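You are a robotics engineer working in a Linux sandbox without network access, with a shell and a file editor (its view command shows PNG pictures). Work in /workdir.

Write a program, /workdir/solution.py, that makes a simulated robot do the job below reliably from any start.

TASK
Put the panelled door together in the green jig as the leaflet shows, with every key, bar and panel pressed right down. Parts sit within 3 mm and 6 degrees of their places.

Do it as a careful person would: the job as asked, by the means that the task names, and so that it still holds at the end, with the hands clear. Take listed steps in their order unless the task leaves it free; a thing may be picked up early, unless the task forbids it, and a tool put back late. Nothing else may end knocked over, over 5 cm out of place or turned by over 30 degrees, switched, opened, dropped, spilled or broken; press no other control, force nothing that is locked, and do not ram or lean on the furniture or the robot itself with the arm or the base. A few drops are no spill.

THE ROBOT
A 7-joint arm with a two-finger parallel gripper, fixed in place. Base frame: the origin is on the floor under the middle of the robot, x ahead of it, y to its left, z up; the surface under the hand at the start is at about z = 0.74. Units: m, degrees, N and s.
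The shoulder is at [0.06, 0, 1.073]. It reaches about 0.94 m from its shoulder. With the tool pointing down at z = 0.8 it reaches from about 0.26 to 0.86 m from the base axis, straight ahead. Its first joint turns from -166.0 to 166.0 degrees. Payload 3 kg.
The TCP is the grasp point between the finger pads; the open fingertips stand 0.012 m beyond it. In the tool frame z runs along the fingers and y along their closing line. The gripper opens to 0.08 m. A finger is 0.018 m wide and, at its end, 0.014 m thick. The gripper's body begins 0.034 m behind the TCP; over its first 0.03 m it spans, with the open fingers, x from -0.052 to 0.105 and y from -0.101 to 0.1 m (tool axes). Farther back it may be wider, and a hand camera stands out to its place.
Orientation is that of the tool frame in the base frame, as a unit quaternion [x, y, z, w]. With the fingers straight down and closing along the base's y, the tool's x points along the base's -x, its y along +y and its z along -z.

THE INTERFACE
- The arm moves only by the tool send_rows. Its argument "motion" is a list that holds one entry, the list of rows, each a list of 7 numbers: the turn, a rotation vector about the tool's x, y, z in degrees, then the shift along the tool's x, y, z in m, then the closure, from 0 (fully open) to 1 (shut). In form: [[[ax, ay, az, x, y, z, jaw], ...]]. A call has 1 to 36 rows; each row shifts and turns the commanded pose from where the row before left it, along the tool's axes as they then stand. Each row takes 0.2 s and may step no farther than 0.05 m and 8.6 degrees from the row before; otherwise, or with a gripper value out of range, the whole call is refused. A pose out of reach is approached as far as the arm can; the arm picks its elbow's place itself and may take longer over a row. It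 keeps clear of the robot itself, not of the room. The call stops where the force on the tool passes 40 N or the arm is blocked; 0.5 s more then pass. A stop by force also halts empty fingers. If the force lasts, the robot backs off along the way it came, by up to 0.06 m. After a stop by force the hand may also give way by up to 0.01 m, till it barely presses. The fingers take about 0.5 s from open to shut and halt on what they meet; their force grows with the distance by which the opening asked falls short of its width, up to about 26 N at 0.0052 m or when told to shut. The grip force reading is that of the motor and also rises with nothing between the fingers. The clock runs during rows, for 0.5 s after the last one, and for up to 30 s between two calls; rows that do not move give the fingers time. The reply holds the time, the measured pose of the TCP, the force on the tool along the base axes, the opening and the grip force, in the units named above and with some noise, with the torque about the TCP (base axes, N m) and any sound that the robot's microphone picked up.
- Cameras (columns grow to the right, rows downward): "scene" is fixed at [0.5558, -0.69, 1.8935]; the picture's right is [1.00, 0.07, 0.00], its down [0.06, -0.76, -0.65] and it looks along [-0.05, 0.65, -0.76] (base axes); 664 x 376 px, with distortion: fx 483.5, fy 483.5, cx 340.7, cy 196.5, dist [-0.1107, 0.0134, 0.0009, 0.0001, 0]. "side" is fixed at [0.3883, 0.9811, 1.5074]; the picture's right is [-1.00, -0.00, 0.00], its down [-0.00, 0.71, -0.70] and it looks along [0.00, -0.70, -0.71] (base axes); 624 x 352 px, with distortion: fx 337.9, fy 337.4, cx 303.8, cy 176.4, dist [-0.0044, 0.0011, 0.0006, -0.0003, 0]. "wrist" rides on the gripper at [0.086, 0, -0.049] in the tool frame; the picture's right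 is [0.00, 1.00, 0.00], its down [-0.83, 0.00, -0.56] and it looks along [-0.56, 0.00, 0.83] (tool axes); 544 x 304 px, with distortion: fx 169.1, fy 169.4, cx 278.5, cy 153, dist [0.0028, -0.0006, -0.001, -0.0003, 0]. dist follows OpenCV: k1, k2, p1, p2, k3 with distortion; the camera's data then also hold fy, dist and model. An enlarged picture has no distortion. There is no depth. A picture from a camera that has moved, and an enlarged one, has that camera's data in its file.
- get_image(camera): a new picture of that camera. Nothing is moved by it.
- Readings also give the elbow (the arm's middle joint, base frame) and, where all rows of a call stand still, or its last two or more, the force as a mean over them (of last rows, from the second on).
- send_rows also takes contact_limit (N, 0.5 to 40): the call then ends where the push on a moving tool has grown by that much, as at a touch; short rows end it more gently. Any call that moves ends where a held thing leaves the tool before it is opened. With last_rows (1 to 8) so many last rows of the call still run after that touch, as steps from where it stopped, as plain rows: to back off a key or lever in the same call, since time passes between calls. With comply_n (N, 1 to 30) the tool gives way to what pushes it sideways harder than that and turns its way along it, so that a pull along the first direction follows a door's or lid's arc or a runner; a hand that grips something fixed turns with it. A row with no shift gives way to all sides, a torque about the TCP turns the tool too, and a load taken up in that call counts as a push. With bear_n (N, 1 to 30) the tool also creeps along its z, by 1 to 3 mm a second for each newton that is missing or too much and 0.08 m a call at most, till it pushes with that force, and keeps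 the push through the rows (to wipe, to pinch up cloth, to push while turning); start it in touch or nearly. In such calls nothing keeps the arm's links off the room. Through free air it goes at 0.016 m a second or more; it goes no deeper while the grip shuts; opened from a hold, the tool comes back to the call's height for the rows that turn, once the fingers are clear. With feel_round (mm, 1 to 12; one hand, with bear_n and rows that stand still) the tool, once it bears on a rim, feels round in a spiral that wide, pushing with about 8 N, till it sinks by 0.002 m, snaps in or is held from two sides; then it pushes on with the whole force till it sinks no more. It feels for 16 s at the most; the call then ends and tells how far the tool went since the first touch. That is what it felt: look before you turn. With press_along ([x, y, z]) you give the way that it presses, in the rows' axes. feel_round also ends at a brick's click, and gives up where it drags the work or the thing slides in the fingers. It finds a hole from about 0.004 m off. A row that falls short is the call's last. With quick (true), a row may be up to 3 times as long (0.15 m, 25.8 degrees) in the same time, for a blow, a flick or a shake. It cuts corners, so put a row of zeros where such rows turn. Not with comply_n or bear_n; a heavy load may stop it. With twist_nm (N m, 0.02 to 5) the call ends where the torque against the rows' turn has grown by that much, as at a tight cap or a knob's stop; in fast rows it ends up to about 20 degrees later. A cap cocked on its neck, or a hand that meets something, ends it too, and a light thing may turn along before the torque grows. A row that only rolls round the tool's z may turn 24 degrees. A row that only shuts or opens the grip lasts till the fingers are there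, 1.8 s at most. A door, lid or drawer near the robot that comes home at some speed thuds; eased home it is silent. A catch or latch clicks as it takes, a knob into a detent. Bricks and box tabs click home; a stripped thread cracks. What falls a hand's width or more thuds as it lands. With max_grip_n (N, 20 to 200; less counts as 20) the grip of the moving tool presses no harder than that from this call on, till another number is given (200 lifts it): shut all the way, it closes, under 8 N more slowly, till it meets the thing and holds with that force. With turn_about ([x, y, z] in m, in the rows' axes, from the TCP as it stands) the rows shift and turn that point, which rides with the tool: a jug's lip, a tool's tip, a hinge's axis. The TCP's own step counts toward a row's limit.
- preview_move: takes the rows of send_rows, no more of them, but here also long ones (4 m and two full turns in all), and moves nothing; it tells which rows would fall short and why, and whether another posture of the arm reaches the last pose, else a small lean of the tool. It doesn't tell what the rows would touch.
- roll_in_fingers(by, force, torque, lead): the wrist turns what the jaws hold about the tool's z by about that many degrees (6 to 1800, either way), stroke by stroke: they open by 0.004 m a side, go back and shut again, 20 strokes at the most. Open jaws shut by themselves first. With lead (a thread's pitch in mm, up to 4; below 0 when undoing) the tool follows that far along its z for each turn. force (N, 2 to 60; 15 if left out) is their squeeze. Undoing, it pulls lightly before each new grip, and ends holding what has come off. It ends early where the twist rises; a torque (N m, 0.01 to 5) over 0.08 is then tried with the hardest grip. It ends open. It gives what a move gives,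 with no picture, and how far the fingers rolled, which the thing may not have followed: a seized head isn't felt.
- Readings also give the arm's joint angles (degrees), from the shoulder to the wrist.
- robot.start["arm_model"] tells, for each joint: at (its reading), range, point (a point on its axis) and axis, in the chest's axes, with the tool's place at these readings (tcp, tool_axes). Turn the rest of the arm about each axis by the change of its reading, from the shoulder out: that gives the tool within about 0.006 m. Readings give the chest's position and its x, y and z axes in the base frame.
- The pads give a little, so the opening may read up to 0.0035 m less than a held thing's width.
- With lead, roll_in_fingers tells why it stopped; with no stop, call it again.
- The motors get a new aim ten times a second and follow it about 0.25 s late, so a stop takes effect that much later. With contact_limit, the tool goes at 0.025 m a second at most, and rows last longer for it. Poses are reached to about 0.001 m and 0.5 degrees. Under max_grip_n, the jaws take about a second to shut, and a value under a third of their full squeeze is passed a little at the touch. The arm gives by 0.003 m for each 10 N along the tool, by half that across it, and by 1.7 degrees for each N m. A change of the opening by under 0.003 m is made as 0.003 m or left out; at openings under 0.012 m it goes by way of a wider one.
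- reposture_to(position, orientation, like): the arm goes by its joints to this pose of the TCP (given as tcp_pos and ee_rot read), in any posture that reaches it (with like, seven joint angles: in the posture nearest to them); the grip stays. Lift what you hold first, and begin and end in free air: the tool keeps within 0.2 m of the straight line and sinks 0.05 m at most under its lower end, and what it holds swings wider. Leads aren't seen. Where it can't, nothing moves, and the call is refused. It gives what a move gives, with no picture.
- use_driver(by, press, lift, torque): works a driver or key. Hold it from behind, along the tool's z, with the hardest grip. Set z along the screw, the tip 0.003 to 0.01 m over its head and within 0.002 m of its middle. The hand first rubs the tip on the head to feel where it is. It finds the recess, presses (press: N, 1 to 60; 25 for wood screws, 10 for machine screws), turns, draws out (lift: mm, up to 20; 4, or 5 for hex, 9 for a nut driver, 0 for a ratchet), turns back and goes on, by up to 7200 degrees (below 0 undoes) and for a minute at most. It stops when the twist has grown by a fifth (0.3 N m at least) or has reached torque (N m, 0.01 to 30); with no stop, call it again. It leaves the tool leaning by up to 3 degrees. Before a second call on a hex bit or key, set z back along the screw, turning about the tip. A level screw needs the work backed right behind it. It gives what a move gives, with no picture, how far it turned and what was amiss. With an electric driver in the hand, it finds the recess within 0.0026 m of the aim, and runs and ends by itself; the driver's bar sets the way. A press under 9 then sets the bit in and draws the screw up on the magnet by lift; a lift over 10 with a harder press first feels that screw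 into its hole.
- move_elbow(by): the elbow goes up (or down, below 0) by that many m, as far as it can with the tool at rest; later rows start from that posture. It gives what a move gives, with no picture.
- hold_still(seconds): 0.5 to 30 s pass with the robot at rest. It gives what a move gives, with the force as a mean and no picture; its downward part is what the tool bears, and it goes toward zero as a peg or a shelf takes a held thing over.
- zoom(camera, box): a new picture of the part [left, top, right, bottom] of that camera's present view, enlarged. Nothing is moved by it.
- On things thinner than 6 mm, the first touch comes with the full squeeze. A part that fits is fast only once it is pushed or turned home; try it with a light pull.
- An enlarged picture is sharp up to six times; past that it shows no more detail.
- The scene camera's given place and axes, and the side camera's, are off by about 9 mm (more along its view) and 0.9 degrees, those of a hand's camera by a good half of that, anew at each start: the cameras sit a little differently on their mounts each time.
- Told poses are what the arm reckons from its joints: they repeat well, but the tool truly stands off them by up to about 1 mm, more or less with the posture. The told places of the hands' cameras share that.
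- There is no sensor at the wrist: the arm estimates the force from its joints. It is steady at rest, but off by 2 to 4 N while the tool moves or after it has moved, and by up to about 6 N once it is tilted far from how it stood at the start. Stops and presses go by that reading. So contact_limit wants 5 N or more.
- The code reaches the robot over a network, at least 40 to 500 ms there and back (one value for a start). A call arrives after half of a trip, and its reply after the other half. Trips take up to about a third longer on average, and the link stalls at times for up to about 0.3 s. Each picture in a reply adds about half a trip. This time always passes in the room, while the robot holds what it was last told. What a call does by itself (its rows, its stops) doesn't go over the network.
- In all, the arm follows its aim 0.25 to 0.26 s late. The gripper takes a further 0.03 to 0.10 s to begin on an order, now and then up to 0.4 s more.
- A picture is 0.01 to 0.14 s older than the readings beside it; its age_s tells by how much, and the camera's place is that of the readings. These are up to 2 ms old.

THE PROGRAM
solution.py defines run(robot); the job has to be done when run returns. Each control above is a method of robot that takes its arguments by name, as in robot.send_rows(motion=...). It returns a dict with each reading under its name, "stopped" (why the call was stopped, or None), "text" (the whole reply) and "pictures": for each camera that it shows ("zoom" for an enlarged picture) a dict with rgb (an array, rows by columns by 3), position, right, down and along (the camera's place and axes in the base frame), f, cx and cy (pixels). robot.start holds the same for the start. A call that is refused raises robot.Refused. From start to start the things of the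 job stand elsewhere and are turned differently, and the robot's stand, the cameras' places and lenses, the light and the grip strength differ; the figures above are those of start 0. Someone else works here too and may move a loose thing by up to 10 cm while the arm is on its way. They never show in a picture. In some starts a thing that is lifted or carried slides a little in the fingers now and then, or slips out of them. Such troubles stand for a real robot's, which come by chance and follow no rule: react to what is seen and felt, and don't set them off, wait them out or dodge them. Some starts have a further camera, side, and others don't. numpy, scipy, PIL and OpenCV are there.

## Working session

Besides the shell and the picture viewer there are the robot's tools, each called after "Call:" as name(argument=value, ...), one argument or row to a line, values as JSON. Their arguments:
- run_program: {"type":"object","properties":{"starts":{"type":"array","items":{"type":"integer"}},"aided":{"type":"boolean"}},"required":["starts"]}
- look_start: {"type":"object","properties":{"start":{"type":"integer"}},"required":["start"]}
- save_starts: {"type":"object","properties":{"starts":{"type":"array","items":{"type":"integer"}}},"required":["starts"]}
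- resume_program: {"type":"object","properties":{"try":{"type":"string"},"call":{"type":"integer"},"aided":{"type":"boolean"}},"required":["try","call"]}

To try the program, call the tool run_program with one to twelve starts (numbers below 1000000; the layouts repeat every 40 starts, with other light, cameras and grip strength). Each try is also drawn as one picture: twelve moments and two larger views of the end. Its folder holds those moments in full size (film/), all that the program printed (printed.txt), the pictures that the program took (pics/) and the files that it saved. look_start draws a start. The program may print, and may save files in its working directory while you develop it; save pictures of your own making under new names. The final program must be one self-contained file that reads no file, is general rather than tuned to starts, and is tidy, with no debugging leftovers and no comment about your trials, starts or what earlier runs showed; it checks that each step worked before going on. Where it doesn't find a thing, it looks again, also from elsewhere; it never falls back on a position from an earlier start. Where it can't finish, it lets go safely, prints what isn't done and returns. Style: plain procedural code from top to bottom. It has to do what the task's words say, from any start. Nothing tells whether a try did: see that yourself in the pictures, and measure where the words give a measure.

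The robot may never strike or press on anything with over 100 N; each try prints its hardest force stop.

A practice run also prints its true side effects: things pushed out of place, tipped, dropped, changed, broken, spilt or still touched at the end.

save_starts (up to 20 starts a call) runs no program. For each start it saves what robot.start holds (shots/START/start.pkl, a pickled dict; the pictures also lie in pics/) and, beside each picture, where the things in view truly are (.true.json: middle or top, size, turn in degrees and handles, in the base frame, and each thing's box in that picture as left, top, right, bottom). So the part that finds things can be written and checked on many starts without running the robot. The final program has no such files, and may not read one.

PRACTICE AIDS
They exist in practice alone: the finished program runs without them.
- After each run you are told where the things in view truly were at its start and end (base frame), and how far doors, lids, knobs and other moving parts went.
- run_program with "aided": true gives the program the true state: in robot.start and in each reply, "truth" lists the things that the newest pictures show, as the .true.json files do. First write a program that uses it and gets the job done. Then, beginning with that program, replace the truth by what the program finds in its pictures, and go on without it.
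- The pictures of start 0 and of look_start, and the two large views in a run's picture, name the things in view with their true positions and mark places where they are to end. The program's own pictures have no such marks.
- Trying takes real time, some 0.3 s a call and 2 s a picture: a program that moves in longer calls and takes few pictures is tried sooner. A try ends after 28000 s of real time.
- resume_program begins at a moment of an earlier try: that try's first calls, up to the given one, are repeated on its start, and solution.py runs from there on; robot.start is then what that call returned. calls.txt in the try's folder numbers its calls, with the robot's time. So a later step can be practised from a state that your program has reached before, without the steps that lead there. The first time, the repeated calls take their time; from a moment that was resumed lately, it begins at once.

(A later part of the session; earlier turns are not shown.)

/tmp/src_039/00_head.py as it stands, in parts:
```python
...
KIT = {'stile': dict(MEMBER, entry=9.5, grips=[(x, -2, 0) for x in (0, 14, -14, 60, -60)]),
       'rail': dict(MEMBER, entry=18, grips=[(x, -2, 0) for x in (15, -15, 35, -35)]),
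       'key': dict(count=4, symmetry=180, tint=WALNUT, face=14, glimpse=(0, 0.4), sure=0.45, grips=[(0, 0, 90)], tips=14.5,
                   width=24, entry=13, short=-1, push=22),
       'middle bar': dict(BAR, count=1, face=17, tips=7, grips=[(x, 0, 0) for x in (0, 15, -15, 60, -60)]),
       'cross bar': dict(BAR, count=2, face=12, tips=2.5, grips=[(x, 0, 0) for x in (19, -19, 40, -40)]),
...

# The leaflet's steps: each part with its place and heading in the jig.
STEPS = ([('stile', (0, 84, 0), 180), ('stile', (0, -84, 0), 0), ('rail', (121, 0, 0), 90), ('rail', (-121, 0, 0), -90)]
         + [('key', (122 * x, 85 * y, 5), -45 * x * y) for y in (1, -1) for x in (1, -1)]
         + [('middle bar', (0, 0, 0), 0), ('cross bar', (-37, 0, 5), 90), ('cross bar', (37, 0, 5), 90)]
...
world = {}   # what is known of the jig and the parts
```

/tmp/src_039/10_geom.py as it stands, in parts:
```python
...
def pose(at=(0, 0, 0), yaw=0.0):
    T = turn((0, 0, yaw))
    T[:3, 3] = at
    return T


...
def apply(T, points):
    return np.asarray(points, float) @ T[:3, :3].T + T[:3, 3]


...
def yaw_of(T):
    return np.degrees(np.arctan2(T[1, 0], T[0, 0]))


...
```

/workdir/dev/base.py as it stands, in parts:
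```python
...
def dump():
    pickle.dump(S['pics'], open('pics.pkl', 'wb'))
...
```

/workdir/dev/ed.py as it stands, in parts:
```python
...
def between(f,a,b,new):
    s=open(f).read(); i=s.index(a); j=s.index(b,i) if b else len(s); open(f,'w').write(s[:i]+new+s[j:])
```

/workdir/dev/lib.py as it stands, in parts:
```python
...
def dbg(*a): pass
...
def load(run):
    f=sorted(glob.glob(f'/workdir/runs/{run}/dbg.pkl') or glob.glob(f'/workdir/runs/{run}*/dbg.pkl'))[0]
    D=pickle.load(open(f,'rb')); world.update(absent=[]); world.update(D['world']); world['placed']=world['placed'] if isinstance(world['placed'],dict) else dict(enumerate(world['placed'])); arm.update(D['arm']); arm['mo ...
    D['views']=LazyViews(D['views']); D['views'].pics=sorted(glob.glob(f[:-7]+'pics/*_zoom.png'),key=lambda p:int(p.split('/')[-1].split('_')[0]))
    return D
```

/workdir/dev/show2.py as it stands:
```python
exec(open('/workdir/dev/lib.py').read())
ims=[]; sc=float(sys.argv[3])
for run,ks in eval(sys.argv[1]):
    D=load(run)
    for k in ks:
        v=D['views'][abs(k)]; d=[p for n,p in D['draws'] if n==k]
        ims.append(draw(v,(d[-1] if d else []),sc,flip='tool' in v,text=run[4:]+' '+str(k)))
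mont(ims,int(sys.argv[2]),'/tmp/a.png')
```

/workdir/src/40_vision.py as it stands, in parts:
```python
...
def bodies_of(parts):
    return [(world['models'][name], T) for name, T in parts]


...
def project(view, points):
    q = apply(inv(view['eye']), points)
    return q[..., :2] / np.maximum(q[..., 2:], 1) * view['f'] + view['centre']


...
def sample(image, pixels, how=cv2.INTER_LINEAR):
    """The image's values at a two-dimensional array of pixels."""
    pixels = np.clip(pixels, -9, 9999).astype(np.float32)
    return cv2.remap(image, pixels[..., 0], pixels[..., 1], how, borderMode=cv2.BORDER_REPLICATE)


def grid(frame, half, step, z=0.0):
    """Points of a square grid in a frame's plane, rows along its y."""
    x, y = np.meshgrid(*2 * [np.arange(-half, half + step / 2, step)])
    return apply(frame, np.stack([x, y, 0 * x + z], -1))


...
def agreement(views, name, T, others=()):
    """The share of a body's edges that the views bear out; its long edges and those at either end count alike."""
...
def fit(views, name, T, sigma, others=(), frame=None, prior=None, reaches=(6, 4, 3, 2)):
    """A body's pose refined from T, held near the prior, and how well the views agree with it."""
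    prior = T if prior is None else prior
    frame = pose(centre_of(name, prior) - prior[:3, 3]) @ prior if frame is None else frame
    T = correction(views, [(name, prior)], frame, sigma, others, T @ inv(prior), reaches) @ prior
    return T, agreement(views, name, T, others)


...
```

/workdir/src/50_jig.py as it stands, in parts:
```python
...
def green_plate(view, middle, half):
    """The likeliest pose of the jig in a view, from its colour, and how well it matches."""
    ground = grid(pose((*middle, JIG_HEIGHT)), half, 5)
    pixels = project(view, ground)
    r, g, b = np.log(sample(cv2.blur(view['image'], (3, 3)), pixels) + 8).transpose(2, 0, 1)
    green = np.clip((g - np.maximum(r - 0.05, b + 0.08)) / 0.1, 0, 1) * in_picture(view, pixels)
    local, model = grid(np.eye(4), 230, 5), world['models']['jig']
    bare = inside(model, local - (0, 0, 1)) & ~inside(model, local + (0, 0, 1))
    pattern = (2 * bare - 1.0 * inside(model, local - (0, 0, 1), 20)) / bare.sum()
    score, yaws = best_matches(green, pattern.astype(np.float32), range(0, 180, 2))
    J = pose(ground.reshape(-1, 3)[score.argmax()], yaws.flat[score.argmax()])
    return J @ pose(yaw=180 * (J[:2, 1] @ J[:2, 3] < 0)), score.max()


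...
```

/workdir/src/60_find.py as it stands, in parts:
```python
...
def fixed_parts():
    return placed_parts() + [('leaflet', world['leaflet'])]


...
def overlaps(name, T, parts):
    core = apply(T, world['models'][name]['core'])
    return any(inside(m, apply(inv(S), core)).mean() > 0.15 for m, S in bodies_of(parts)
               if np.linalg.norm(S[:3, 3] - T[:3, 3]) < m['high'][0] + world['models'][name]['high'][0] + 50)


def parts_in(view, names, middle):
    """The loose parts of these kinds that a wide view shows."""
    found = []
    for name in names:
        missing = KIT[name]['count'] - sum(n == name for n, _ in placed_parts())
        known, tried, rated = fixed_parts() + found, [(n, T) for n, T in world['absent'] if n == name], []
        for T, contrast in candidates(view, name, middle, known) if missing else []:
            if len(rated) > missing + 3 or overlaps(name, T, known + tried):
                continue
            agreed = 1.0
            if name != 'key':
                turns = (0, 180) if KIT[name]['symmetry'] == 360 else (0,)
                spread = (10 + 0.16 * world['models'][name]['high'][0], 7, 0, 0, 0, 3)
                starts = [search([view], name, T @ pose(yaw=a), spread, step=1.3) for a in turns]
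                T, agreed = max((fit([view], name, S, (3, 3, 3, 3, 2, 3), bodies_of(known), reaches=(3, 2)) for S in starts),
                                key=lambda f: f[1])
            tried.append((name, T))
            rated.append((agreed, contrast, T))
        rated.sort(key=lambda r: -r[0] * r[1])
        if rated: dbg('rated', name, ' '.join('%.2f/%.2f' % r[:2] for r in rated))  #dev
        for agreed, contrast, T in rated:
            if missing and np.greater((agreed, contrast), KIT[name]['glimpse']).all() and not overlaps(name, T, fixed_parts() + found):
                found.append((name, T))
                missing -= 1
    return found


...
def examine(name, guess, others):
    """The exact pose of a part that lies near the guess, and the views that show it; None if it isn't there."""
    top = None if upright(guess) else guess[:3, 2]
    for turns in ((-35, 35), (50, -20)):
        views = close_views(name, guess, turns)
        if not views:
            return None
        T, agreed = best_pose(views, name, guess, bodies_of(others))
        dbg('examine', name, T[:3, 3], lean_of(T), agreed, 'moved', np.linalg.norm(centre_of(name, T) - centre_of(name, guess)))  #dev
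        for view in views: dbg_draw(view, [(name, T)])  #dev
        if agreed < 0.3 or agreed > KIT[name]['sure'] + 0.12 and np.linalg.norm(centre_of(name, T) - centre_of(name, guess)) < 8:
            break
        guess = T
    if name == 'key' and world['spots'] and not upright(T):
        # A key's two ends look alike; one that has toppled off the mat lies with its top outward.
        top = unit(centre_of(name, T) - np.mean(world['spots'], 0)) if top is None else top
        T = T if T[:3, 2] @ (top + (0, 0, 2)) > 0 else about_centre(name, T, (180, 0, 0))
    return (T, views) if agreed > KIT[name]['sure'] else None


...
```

View /tmp/a.png

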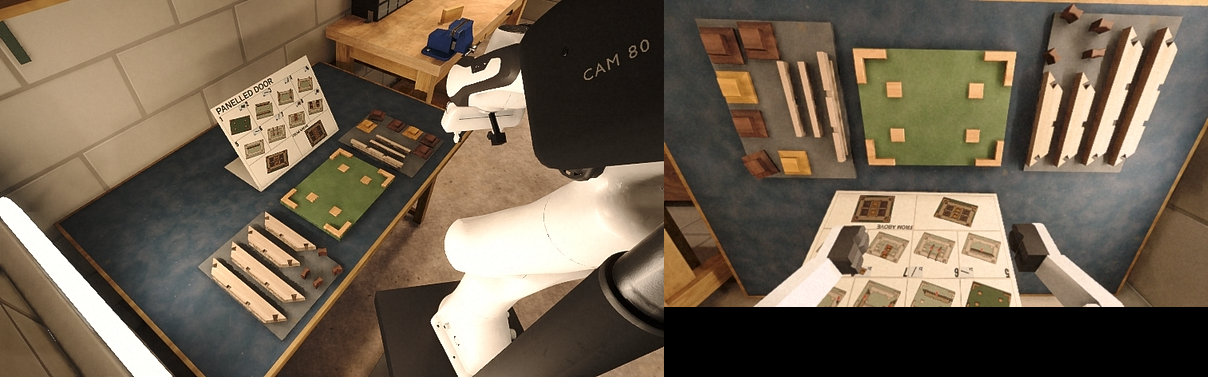

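```bash
cd /workdir; export OMP_NUM_THREADS=1; cat > dev/green.py <<'E'
exec(open('/workdir/dev/lib.py').read())
import os
seen={}
for f in sorted(glob.glob('/workdir/runs/*/dbg.pkl'),reverse=True):
    run=f.split('/')[-2]; s=int(run.split('start')[1].split('_')[0])
    if s in seen: continue
    try:
        D=pickle.load(open(f,'rb'))
        if D['log'][0][1].get('camera')!='scene' or 'jig' not in D['world']: continue
        D=load(run); V=[D['views'][0],D['views'][1]]
        J=D['snaps'][min(D['snaps'])][0]['jig'] if D.get('snaps') else world['jig']
    except Exception as e: continue
    seen[s]=(J,[{k:v[k] for k in('image','f','centre','eye')} for v in V])
for s in seen:
    for v in seen[s][1]: v['image']=v['image'].astype(np.uint8)
pickle.dump(seen,open('/workdir/dev/green.pkl','wb'))
for s,(J,V) in sorted(seen.items()):
    o='%3d'%s
    for v in V:
        v['image']=v['image'].astype(np.float32)
        im=np.log(cv2.blur(v['image'],(5,5))+8)
        r,g,b=np.median(sample(im,project(v,grid(J,50,5))).reshape(-1,3),0)
        T,m=green_plate(v,J[:2,3],300)
        o+=' | g-r %.2f g-b %.2f lum %3d match %.2f err %3.0f'%(g-r,g-b,np.exp(g),m,np.linalg.norm((T-J)[:2,3]))
    print(o)
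E
python dev/green.py
```

```text
  1 | g-r 0.13 g-b 0.43 lum  88 match 0.85 err  11 | g-r 0.06 g-b 0.44 lum 119 match 0.85 err   5
  2 | g-r 0.09 g-b 0.30 lum 178 match 0.83 err  16 | g-r 0.09 g-b 0.44 lum 119 match 0.89 err   0
  3 | g-r 0.05 g-b 0.37 lum 199 match 0.81 err  10 | g-r 0.07 g-b 0.47 lum 158 match 0.87 err   0
  5 | g-r 0.04 g-b 0.35 lum 174 match 0.72 err  16 | g-r 0.06 g-b 0.47 lum 126 match 0.83 err   0
  6 | g-r 0.08 g-b 0.37 lum 150 match 0.81 err  25 | g-r 0.07 g-b 0.44 lum 138 match 0.87 err   0
  7 | g-r 0.10 g-b 0.19 lum 165 match 0.77 err  22 | g-r 0.11 g-b 0.33 lum 130 match 0.94 err   0
  8 | g-r 0.08 g-b 0.32 lum 178 match 0.80 err  25 | g-r 0.17 g-b 0.40 lum 104 match 0.94 err   0
 10 | g-r 0.05 g-b 0.32 lum 162 match 0.77 err  11 | g-r 0.13 g-b 0.44 lum 130 match 0.90 err   0
 11 | g-r 0.07 g-b 0.26 lum 171 match 0.82 err  29 | g-r 0.13 g-b 0.41 lum 131 match 0.91 err   0
 14 | g-r 0.09 g-b 0.29 lum 174 match 0.85 err  30 | g-r 0.10 g-b 0.38 lum 138 match 0.93 err   0
 15 | g-r 0.09 g-b 0.27 lum 169 match 0.85 err  14 | g-r 0.07 g-b 0.42 lum 147 match 0.88 err   0
 18 | g-r 0.14 g-b 0.43 lum 103 match 0.84 err  16 | g-r 0.05 g-b 0.42 lum 142 match 0.80 err   0
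 21 | g-r 0.16 g-b 0.20 lum 159 match 0.86 err   0 | g-r 0.14 g-b 0.33 lum 127 match 0.94 err   0
 23 | g-r 0.05 g-b 0.31 lum 179 match 0.77 err  16 | g-r 0.06 g-b 0.44 lum 142 match 0.84 err   0
 25 | g-r 0.02 g-b 0.33 lum 179 match 0.60 err  16 | g-r 0.08 g-b 0.45 lum 130 match 0.89 err   0
 26 | g-r 0.06 g-b 0.36 lum 200 match 0.77 err  30 | g-r 0.13 g-b 0.45 lum 137 match 0.90 err   0
 32 | g-r 0.10 g-b 0.47 lum 131 match 0.82 err  21 | g-r 0.11 g-b 0.43 lum 130 match 0.89 err   0
 33 | g-r 0.07 g-b 0.29 lum 183 match 0.83 err  16 | g-r 0.11 g-b 0.42 lum 139 match 0.91 err   0
 35 | g-r 0.06 g-b 0.33 lum 176 match 0.85 err   7 | g-r 0.09 g-b 0.44 lum 133 match 0.88 err   0
 36 | g-r 0.08 g-b 0.40 lum 142 match 0.85 err   0 | g-r 0.11 g-b 0.39 lum 198 match 0.90 err   5
 39 | g-r 0.06 g-b 0.36 lum 163 match 0.87 err  14 | g-r 0.08 g-b 0.43 lum 119 match 0.91 err   0
 41 | g-r 0.08 g-b 0.29 lum 213 match 0.84 err  47 | g-r 0.08 g-b 0.44 lum 107 match 0.91 err   0
 42 | g-r 0.06 g-b 0.34 lum 174 match 0.76 err  47 | g-r 0.07 g-b 0.45 lum 137 match 0.86 err   0
 45 | g-r 0.04 g-b 0.40 lum 169 match 0.65 err  11 | g-r 0.00 g-b 0.49 lum 131 match 0.43 err   0
 47 | g-r 0.03 g-b 0.34 lum 163 match 0.66 err   7 | g-r 0.15 g-b 0.42 lum 110 match 0.94 err   0
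 50 | g-r 0.07 g-b 0.36 lum 154 match 0.87 err   5 | g-r 0.10 g-b 0.38 lum 141 match 0.92 err   0
 53 | g-r 0.14 g-b 0.49 lum 120 match 0.81 err   7 | g-r 0.11 g-b 0.42 lum 133 match 0.91 err   0
 58 | g-r 0.04 g-b 0.45 lum 130 match 0.70 err  15 | g-r 0.14 g-b 0.40 lum 130 match 0.89 err   0
 65 | g-r 0.07 g-b 0.34 lum 164 match 0.83 err  21 | g-r 0.06 g-b 0.45 lum 148 match 0.85 err   0
 68 | g-r 0.13 g-b 0.38 lum 115 match 0.85 err  11 | g-r 0.13 g-b 0.32 lum 115 match 0.92 err   0
 73 | g-r 0.10 g-b 0.28 lum 168 match 0.85 err   0 | g-r 0.14 g-b 0.35 lum 126 match 0.92 err   0
 80 | g-r 0.03 g-b 0.60 lum 110 match 0.56 err  21 | g-r 0.00 g-b 0.51 lum 133 match 0.39 err  15
 83 | g-r 0.08 g-b 0.30 lum 155 match 0.81 err  25 | g-r 0.11 g-b 0.40 lum 141 match 0.91 err   0
 84 | g-r 0.07 g-b 0.46 lum 113 match 0.83 err  50 | g-r 0.07 g-b 0.42 lum 106 match 0.88 err   0
 86 | g-r 0.09 g-b 0.32 lum 160 match 0.85 err  10 | g-r 0.13 g-b 0.40 lum 126 match 0.91 err   0
 88 | g-r 0.04 g-b 0.32 lum 175 match 0.68 err  25 | g-r 0.09 g-b 0.46 lum 130 match 0.87 err   0
 89 | g-r 0.04 g-b 0.34 lum 158 match 0.78 err  16 | g-r 0.13 g-b 0.42 lum 105 match 0.90 err   0
 91 | g-r 0.04 g-b 0.41 lum 145 match 0.75 err   7 | g-r 0.06 g-b 0.43 lum 136 match 0.87 err   0
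 92 | g-r 0.03 g-b 0.28 lum 155 match 0.63 err  22 | g-r 0.13 g-b 0.37 lum 129 match 0.91 err   0
 94 | g-r 0.05 g-b 0.40 lum 132 match 0.75 err  16 | g-r 0.12 g-b 0.36 lum 151 match 0.94 err   0
 95 | g-r 0.08 g-b 0.26 lum 157 match 0.87 err  35 | g-r 0.14 g-b 0.37 lum 114 match 0.92 err   0
 96 | g-r 0.11 g-b 0.26 lum 184 match 0.83 err  25 | g-r 0.15 g-b 0.37 lum 130 match 0.91 err   0
 97 | g-r 0.06 g-b 0.33 lum 167 match 0.80 err  10 | g-r 0.07 g-b 0.46 lum 117 match 0.87 err   0
```

```bash
cd /workdir; export OMP_NUM_THREADS=1; python - <<'E'
import sys; sys.path.insert(0,'/workdir/dev'); from ed import *
sub('src/50_jig.py',"np.clip((g - np.maximum(r - 0.05, b + 0.08)) / 0.1, 0, 1)","np.clip(np.minimum(g - r + 0.45 * (g - b) - 0.03, g - b - 0.08) / 0.1, 0, 1)")
E
cat > dev/green2.py <<'E'
exec(open('/workdir/dev/lib.py').read())
seen=pickle.load(open('/workdir/dev/green.pkl','rb'))
for cast in eval(sys.argv[1]):
    R=[]
    for s,(J,V) in sorted(seen.items()):
        if s not in (1,7,21,25,45,47,53,68,80,92,96,41,73,88): continue
        row=[]
        for k,v in enumerate(V):
            w=dict(v,image=np.clip(v['image'].astype(np.float32)*np.float32(cast),0,255))
            T,m=green_plate(w,J[:2,3]+30,300) if k else green_plate(w,(400,0),800)
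            row+=[m,np.linalg.norm((T-J)[:2,3]),abs((yaw_of(T)-yaw_of(J)+90)%180-90)]
        R.append(row)
    R=np.array(R); print(cast,'min match',R[:,[0,3]].min(0),'median',np.median(R[:,[0,3]],0),'max err',R[:,[1,4]].max(0),'yaw',R[:,[2,5]].max(0))
E
python dev/green2.py "[(1,1,1),(1.08,1,.92),(.92,1,1.08)]" & python dev/green2.py "[(1.05,1,1.05),(.95,1,.95)]"; wait
```

```text
(1.05, 1, 1.05) min match [0.49 0.88] median [0.79 0.93] max err [47.58 15.81] yaw [2. 2.]
(0.95, 1, 0.95) min match [0.71 0.86] median [0.78 0.91] max err [40.7  15.81] yaw [2. 2.]
(1, 1, 1) min match [0.75 0.9 ] median [0.86 0.93] max err [40.7  15.81] yaw [2. 2.]
(1.08, 1, 0.92) min match [0.71 0.91] median [0.84 0.92] max err [45.09 15.81] yaw [2. 2.]
(0.92, 1, 1.08) min match [0.38 0.9 ] median [0.86 0.94] max err [40.7  15.81] yaw [2. 2.]
```

```bash
cd /workdir; export OMP_NUM_THREADS=1; python dev/show2.py "[('041_start95',[9,14,17,18])]" 2 1.5
```

```text
(no output)
```

View /tmp/a.png

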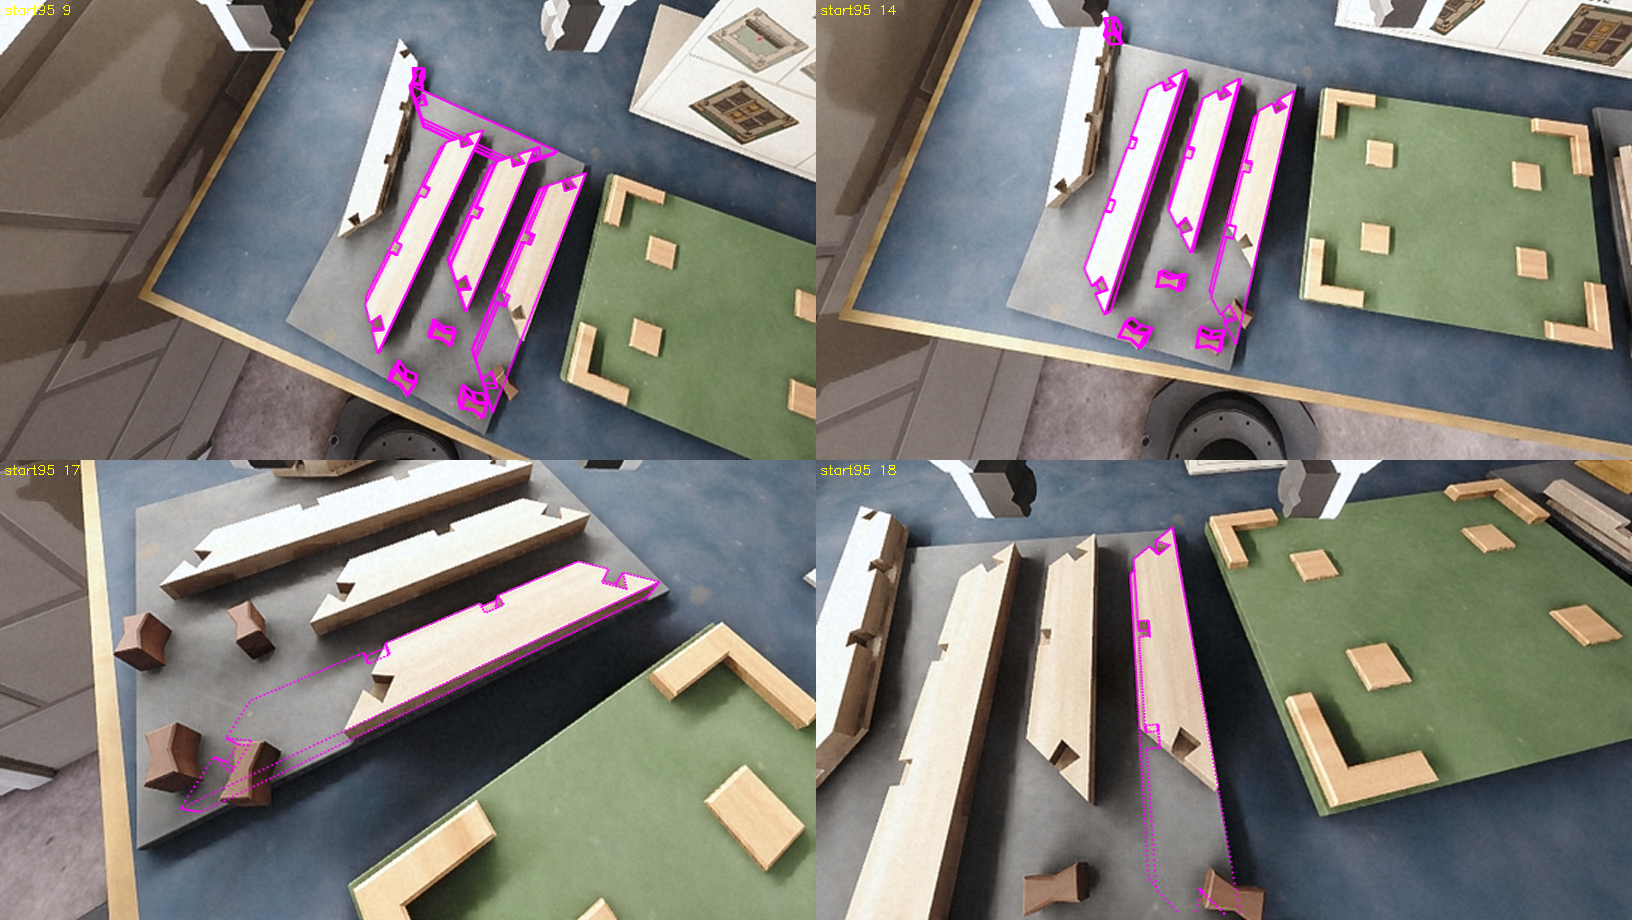

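```bash
cd /workdir; export OMP_NUM_THREADS=1; python - <<'E'
import sys; sys.path.insert(0,'/workdir/dev'); from ed import *
f='src/60_find.py'
sub(f,'''def parts_in(view, names, middle):''','''def mistaken(views, name, T, agreed, others):
    """Whether the longer or shorter part of the same build, laid against either end, explains the views better."""
    rival = RIVALS.get(name)
    if rival is None:
        return False
    length, _, height = world['models'][name]['high'] - world['models'][rival]['high']
    dbg('rival', agreed, [round(fit(views, rival, T @ pose((x, 0, height)), (2, 1, 1, 1, 1, 1), others)[1], 2) for x in (length, -length)])  #dev
    return any(fit(views, rival, T @ pose((x, 0, height)), (2, 1, 1, 1, 1, 1), others)[1] > agreed for x in (length, -length))


def parts_in(view, names, middle):''')
sub(f,'''            if missing and np.greater((agreed, contrast), KIT[name]['glimpse']).all() and not overlaps(name, T, fixed_parts() + found):
''','''            if (missing and np.greater((agreed, contrast), KIT[name]['glimpse']).all()
                    and not overlaps(name, T, fixed_parts() + found) and not mistaken([view], name, T, agreed, bodies_of(known))):
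''')
sub(f,"    return (T, views) if agreed > KIT[name]['sure'] else None","    return (T, views) if agreed > KIT[name]['sure'] and not mistaken(views, name, T, agreed, bodies_of(others)) else None")
sub('src/00_head.py',"\n\n# The leaflet's steps","\nRIVALS = {'stile': 'rail', 'rail': 'stile', 'middle bar': 'cross bar', 'cross bar': 'middle bar'}\n\n# The leaflet's steps")
E
cat > dev/rival.py <<'E'
exec(open('/workdir/dev/lib.py').read())
import re
out=[]
def dbg(*a):
    if a[0]=='rival': out.append((a[1],max(a[2])))
for run in sys.argv[1:]:
    D=load(run); txt=open(f'/workdir/runs/{run}/dbg.txt').read(); o=run
    for m in re.finditer(r'^(\d+)\|v(\d+) (examine (stile|rail|middle bar|cross bar)|rated stile|rated middle)',txt,re.M):
        v=int(m.group(2)); parts=[p for n,p in D['draws'] if n==v]
        if not parts: continue
        views=[D['views'][v]]+[D['views'][v-1]]*('examine' in m.group(3))
        for name,T in parts[0]:
            if name in RIVALS:
                mistaken(views,name,T,agreement(views,name,T),[])
                a,b=out[-1]
                if b>a-0.12: o+=' | v%d %s %s %.2f/%.2f'%(v,m.group(3)[:4],name,a,b)
    print(o)
E
python dev/rival.py 041_start95 041_start83 041_start84 041_start91 041_start97 $(ls runs | grep -E "^039_") > /tmp/l1.txt & python dev/rival.py $(ls runs | grep -E "^029_"); wait; cat /tmp/l1.txt
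```

```text
029_start1 | v68 rate middle bar 0.81/0.72
029_start10 | v64 rate middle bar 0.81/0.83 | v66 exam middle bar 0.76/0.72 | v72 exam middle bar 0.57/0.66 | v74 exam middle bar 0.58/0.77
029_start2
029_start21 | v64 rate middle bar 0.80/0.75 | v66 exam middle bar 0.75/0.70 | v72 exam middle bar 0.64/0.63 | v74 exam middle bar 0.69/0.70 | v101 exam cross bar 0.26/0.19 | v112 exam cross bar 0.31/0.29 | v114 exam cross bar 0.27/0.20 | v117 exam cross bar 0.18/0.14 | v125 exam cross bar 0.11/0.06 | v131 exam cross bar 0.07/0.06 | v134 exam cross bar 0.27/0.15 | v137 exam cross bar 0.18/0.14 | v140 exam cross bar 0.20/0.25 | v142 exam cross bar 0.34/0.26 | v145 exam cross bar 0.16/0.11 | v148 exam cross bar 0.26/0.14 | v151 exam cross bar 0.14/0.10 | v157 exam cross bar 0.15/0.09 | v160 exam cross bar 0.14/0.15 | v163 exam cross bar 0.22/0.15 | v166 exam cross bar 0.15/0.10 | v170 exam cross bar 0.19/0.15 | v176 exam cross bar 0.20/0.09 | v210 exam cross bar 0.22/0.15 | v213 exam cross bar 0.15/0.17 | v216 exam cross bar 0.29/0.21
029_start23 | v89 rate middle bar 0.86/0.82 | v91 exam middle bar 0.80/0.78
029_start25 | v76 exam middle bar 0.82/0.75 | v82 exam middle bar 0.69/0.59 | v84 exam middle bar 0.70/0.69
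029_start33 | v70 exam middle bar 0.84/0.79
029_start39 | v70 rate middle bar 0.87/0.79 | v72 exam middle bar 0.85/0.85 | v145 exam middle bar 0.49/0.45
029_start5 | v19 exam stile 0.20/0.26 | v74 rate middle bar 0.84/0.82 | v76 exam middle bar 0.85/0.74
029_start7 | v78 rate middle bar 0.84/0.79 | v80 exam middle bar 0.77/0.67 | v161 exam rail 0.60/0.54 | v163 exam rail 0.63/0.52 | v165 exam rail 0.61/0.55 | v167 exam rail 0.63/0.56 | v169 exam rail 0.59/0.55 | v171 exam rail 0.62/0.57 | v173 exam rail 0.60/0.56
041_start95 | v9 rate stile 0.51/0.87 | v9 rate rail 0.49/0.45 | v11 exam stile 0.49/0.92 | v13 exam stile 0.54/0.90 | v14 rate stile 0.54/0.91 | v16 exam stile 0.57/0.92 | v18 exam stile 0.58/0.95
041_start83
041_start84
041_start91 | v9 rate stile 0.72/0.64
041_start97
039_start41 | v64 rate middle bar 0.81/0.74 | v66 exam middle bar 0.83/0.74
039_start42
039_start45 | v66 rate middle bar 0.82/0.81 | v68 exam middle bar 0.83/0.73
039_start47 | v81 rate middle bar 0.80/0.81 | v83 exam middle bar 0.87/0.77
039_start50 | v64 rate middle bar 0.86/0.74 | v66 exam middle bar 0.83/0.73
039_start53 | v64 rate middle bar 0.63/0.63 | v66 exam middle bar 0.57/0.71
039_start58 | v64 rate middle bar 0.61/0.62 | v66 exam middle bar 0.76/0.70
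039_start65 | v80 exam middle bar 0.84/0.85 | v163 rate stile 0.33/0.45 | v165 exam stile 0.28/0.31
039_start68
039_start73 | v69 exam middle bar 0.85/0.74
```

```bash
cd /workdir; export OMP_NUM_THREADS=1; python - <<'E'
import sys; sys.path.insert(0,'/workdir/dev'); from ed import *
f='src/60_find.py'
between(f,'def mistaken(','def parts_in(','''def mistaken(views, name, T, agreed, others):
    """Whether the shorter part of the same build, laid against either end, explains the views much better."""
    shorter = {'stile': 'rail', 'middle bar': 'cross bar'}.get(name)
    if shorter is None:
        return False
    length, _, height = world['models'][name]['high'] - world['models'][shorter]['high']
    return any(fit(views, shorter, T @ pose((x, 0, height)), (2, 1, 1, 1, 1, 1), others)[1] > agreed + 0.22
               for x in (length, -length))


''')
sub('src/00_head.py',"\nRIVALS = {'stile': 'rail', 'rail': 'stile', 'middle bar': 'cross bar', 'cross bar': 'middle bar'}\n","\n")
E
cat > /tmp/t.py <<'E'
exec(open('/workdir/dev/lib.py').read())
D=load('041_start95'); world.update(D['snaps'][17][0])
def dbg(*a): print(*a)
for v in (9,14):
    view=D['views'][v]; print([(n,T[:3,3].round()) for n,T in parts_in(view,list(KIT)[:3],apply(world['jig'],(-360,-10,0)))])
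E
python /tmp/t.py; ./build.sh
```

```text
rated stile 0.96/0.79 0.51/0.78 0.56/0.71 0.50/0.61 0.32/0.37 0.24/0.34
rated rail 0.88/0.92 0.92/0.77 0.37/0.46 0.50/0.34 0.40/0.27 0.37/0.28
rated key 1.00/0.86 1.00/0.80 1.00/0.76 1.00/0.64 1.00/0.23
[('stile', array([295., 543., 748.])), ('stile', array([305., 669., 748.])), ('rail', array([414., 465., 748.])), ('rail', array([371., 517., 748.])), ('key', array([214., 404., 748.])), ('key', array([312., 352., 748.])), ('key', array([272., 354., 748.])), ('key', array([270., 426., 748.]))]
rated stile 0.93/0.62 0.56/0.88 0.73/0.51 0.41/0.65 0.27/0.33 0.20/0.31
rated rail 0.92/0.99 0.90/0.80 0.35/0.38 0.32/0.33 0.27/0.29 0.18/0.30
rated key 1.00/0.84 1.00/0.76 1.00/0.74 1.00/0.54 1.00/0.26 1.00/0.24 1.00/0.24
[('stile', array([295., 543., 748.])), ('stile', array([304., 668., 748.])), ('rail', array([414., 464., 748.])), ('rail', array([370., 517., 748.])), ('key', array([216., 404., 748.])), ('key', array([312., 354., 748.])), ('key', array([272., 354., 748.])), ('key', array([270., 424., 748.]))]
1554 solution.py
```

Call:
run_program(
  starts=[95,80],
  aided=true,
)

```text
start 95: the program ran to its end; ended at 1366 s after 941 calls; force stops 0; side effects: none; picture: runs/042_start95/film.png
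truly, at the start (base frame, m): long mitred stile middle [0.304, 0.666, 0.757], turned -128.0 degrees; short mitred rail middle [0.371, 0.517, 0.757], turned 40.0 degrees; short cross bar middle [0.729, 0.1, 0.754], turned 47.0 degrees; long mitred stile middle [0.295, 0.542, 0.757], turned 40.0 degrees; short mitred rail middle [0.414, 0.464, 0.757], turned 40.0 degrees; short cross bar middle [0.758, 0.073, 0.754], turned 47.0 degrees; long middle bar middle [0.71, 0.145, 0.757], turned 47.0 degrees; walnut panel middle [0.769, -0.074, 0.758], turned -43.0 degrees; walnut panel middle [0.871, 0.036, 0.758], turned -43.0 degrees; oak panel middle [0.82, -0.019, 0.758], turned -43.0 degrees; oak panel middle [0.879, 0.154, 0.758], turned -43.0 degrees; walnut panel middle [0.922, 0.091, 0.758], turned -43.0 degrees; walnut panel middle [0.709, -0.032, 0.758], turned -43.0 degrees; butterfly key middle [0.212, 0.403, 0.76], turned -62.0 degrees; butterfly key middle [0.27, 0.353, 0.76], turned -52.0 degrees; butterfly key middle [0.269, 0.425, 0.76], turned -44.0 degrees
truly, at the end (base frame, m): long mitred stile middle [0.513, 0.243, 0.763], turned -45.0 degrees; short mitred rail middle [0.487, 0.388, 0.763], turned -135.0 degrees; short cross bar middle [0.546, 0.328, 0.766], turned 45.0 degrees; long mitred stile middle [0.632, 0.361, 0.763], turned 135.0 degrees; short mitred rail middle [0.658, 0.216, 0.763], turned 45.0 degrees; short cross bar middle [0.599, 0.276, 0.766], turned 45.0 degrees; long middle bar middle [0.572, 0.302, 0.763], turned 135.0 degrees; walnut panel middle [0.494, 0.328, 0.769], turned -45.0 degrees; walnut panel middle [0.651, 0.276, 0.769], turned -45.0 degrees; oak panel middle [0.599, 0.328, 0.769], turned -45.0 degrees;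 oak panel middle [0.546, 0.276, 0.769], turned -45.0 degrees; walnut panel middle [0.598, 0.224, 0.769], turned -45.0 degrees; walnut panel middle [0.546, 0.381, 0.769], turned -45.0 degrees; butterfly key middle [0.546, 0.448, 0.771], turned 0.0 degrees; butterfly key middle [0.718, 0.276, 0.771], turned -89.0 degrees; butterfly key middle [0.426, 0.328, 0.771], turned -91.0 degrees
real 1527 s; cpu 73 s; MB 378 calls 941 placed 17

start 80: the program ran to its end; ended at 244 s after 146 calls; force stops 0; side effects: none; picture: runs/042_start80/film.png
truly, at the start (base frame, m): long mitred stile middle [0.199, 0.567, 0.757], turned 45.0 degrees; short mitred rail middle [0.325, 0.5, 0.757], turned 45.0 degrees; short cross bar middle [0.704, 0.065, 0.754], turned 45.0 degrees; long mitred stile middle [0.247, 0.519, 0.757], turned 45.0 degrees; short mitred rail middle [0.372, 0.451, 0.757], turned 45.0 degrees; short cross bar middle [0.732, 0.036, 0.754], turned 45.0 degrees; long middle bar middle [0.688, 0.11, 0.757], turned 45.0 degrees; walnut panel middle [0.737, -0.111, 0.758], turned -45.0 degrees; walnut panel middle [0.844, -0.006, 0.758], turned -45.0 degrees; oak panel middle [0.79, -0.058, 0.758], turned -45.0 degrees; oak panel middle [0.857, 0.112, 0.758], turned -45.0 degrees; walnut panel middle [0.921, 0.057, 0.758], turned -116.0 degrees; walnut panel middle [0.679, -0.067, 0.758], turned -45.0 degrees; butterfly key middle [0.199, 0.368, 0.76], turned -55.0 degrees; butterfly key middle [0.23, 0.312, 0.76], turned -70.0 degrees; butterfly key middle [0.231, 0.399, 0.76], turned -39.0 degrees
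truly, at the end (base frame, m): long mitred stile middle [0.2, 0.569, 0.757], turned 45.0 degrees; short mitred rail middle [0.325, 0.5, 0.757], turned 45.0 degrees; short cross bar middle [0.704, 0.065, 0.754], turned 45.0 degrees; long mitred stile middle [0.253, 0.548, 0.757], turned 45.0 degrees; short mitred rail middle [0.372, 0.451, 0.757], turned 45.0 degrees; short cross bar middle [0.732, 0.036, 0.754], turned 45.0 degrees; long middle bar middle [0.688, 0.11, 0.757], turned 45.0 degrees; walnut panel middle [0.737, -0.111, 0.758], turned -45.0 degrees; walnut panel middle [0.844, -0.006, 0.758], turned -45.0 degrees; oak panel middle [0.79, -0.058, 0.758], turned -45.0 degrees; oak panel middle [0.857, 0.112, 0.758], turned -45.0 degrees; walnut panel middle [0.921, 0.057, 0.758], turned -116.0 degrees; walnut panel middle [0.679, -0.067, 0.758], turned -45.0 degrees; butterfly key middle [0.199, 0.368, 0.76], turned -55.0 degrees; butterfly key middle [0.23, 0.312, 0.76], turned -70.0 degrees; butterfly key middle [0.231, 0.399, 0.76], turned -39.0 degrees
Not done: stile, stile, rail, rail, key, key, key, key, middle bar, cross bar, cross bar, oak panel, oak panel, walnut panel, walnut panel, walnut panel, walnut panel
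real 198 s; cpu 66 s; MB 380 calls 146 placed 0
```

```bash
cd /workdir; grep -v "steer\|rated rail\|rated key" runs/042_start80/dbg.txt | cut -c1-150 | head -50; grep "=====" runs/042_start95/dbg.txt | cut -d'|' -f1 | tr '\n' ' '; grep "LOST\|\] \[[0-9]" runs/042_start95/dbg.txt | grep -v "load\|grip" | cut -c1-200
```

```text
17|v8 leaflet [ 47.27 206.23 -11.97] 0.88 J [533.99 264.98 753.98] X [ 0.5  -6.11  3.61 -0.19  0.6   0.39]
17|v8 ===== 0 stile
17|v8 -- call 17
19|v9 rated stile 0.87/0.57 0.92/0.51 0.55/0.39 0.35/0.51 0.34/0.29 0.37/0.25
23|v11 examine stile [247.33 518.53 747.41] 0.56 0.92 moved 1.21
23|v11 off [546.34 223.04   6.79]
23|v11 plan fit [  0.  -2.  19.   0. 180.   0.] (36, 10)
26|v12 last look [248.29 521.11 749.15] 0.59 0.22
28|v13 rated stile 0.92/0.79 0.90/0.66 0.42/0.51 0.49/0.37 0.34/0.30 0.26/0.25
28|v13 -- call 28
32|v15 examine stile [253.19 547.82 747.67] 0.33 0.96 moved 1.55
32|v15 off [540.48 252.34   6.43]
32|v15 plan fit [-60.  -2.  19.   0. 180.   0.] (36, 5)
35|v16 last look [253.15 547.62 747.84] 0.13 0.89
38|v16 feel 15 short 11.56 [ 1.4 -0.4 -0.3] stopped in row 3: the force on the tool 
38|v16 grip 41.00 [ -0.13   0.51 -11.56   0.    -0.     0.1 ] [ 1.4 -0.4 -0.3]
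43|v17 rated stile 0.94/0.73 0.87/0.63 0.38/0.49 0.51/0.35 0.34/0.24 0.27/0.30
43|v17 -- call 43
47|v19 examine stile [253.2  548.04 748.37] 0.33 0.94 moved 0.27
47|v19 off [540.37 252.45   6.13]
47|v19 plan None None None
47|v19 -- call 47
51|v21 examine stile [199.31 567.11 747.87] 0.44 0.96 moved 1.33
51|v21 off [594.   271.25   6.45]
51|v21 plan fit [  0.  -2.  19.   0. 180.   0.] (36, 10)
54|v22 last look [199.34 566.99 748.09] 0.42 0.88
57|v22 feel 15 short 11.41 [ 0.7 -0.3  1.2] stopped in row 3: the force on the tool 
57|v22 grip 46.00 [  0.13  -0.03 -11.41  -0.21  -0.09   0.08] [ 0.7 -0.3  1.2]
62|v23 rated stile 0.95/0.67 0.53/0.54 0.48/0.40 0.43/0.32 0.26/0.37 0.23/0.31
62|v23 -- call 62
66|v25 examine stile [199.48 567.17 747.65] 0.49 0.96 moved 0.98
66|v25 off [594.26 271.74   6.56]
66|v25 plan None None None
66|v25 -- call 66
68|v26 rated stile 0.46/0.58 0.53/0.44 0.31/0.28 0.27/0.22 0.20/0.26
70|v27 rated stile 0.39/0.50 0.43/0.40 0.44/0.33 0.26/0.26 0.21/0.26
72|v28 rated stile 0.43/0.65 0.34/0.49 0.29/0.21 0.21/0.26
74|v29 rated stile 0.46/0.59 0.34/0.70 0.50/0.47 0.52/0.43 0.26/0.35 0.18/0.34
78|v31 examine stile [723.17 391.4  753.44] 36.05 0.39 moved 5.02
82|v33 examine stile [727.   388.22 751.35] 33.71 0.00 moved 5.61
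84|v34 rated stile 0.42/0.51 0.35/0.56 0.22/0.39 0.24/0.33 0.24/0.25 0.20/0.24
86|v35 rated stile 0.52/0.54 0.54/0.39 0.39/0.28 0.27/0.21 0.19/0.24
88|v36 rated stile 0.46/0.41 0.36/0.50 0.37/0.32 0.26/0.26 0.17/0.26
90|v37 rated stile 0.39/0.63 0.34/0.48 0.29/0.21 0.20/0.25
92|v38 rated stile 0.50/0.57 0.38/0.70 0.51/0.41 0.40/0.46 0.27/0.36 0.23/0.33
94|v39 rated stile 0.27/0.56 0.36/0.38 0.34/0.39 0.38/0.35 0.36/0.35 0.26/0.29
94|v39 -- call 94
96|v40 rated stile 0.92/0.85 0.91/0.68 0.52/0.55 0.52/0.41 0.35/0.28 0.20/0.25
100|v42 examine stile [199.54 567.01 747.98] 0.54 0.93 moved 1.30
100|v42 off [594.03 271.42   6.32]
17 56 94 131 170 208 242 279 317 376 432 494 527 578 611 641 697 751 
```

```bash
cd /workdir; export OMP_NUM_THREADS=1; python dev/show2.py "[('042_start80',[11,12,15,16,22,23])]" 3 1.1
```

```text
(no output)
```

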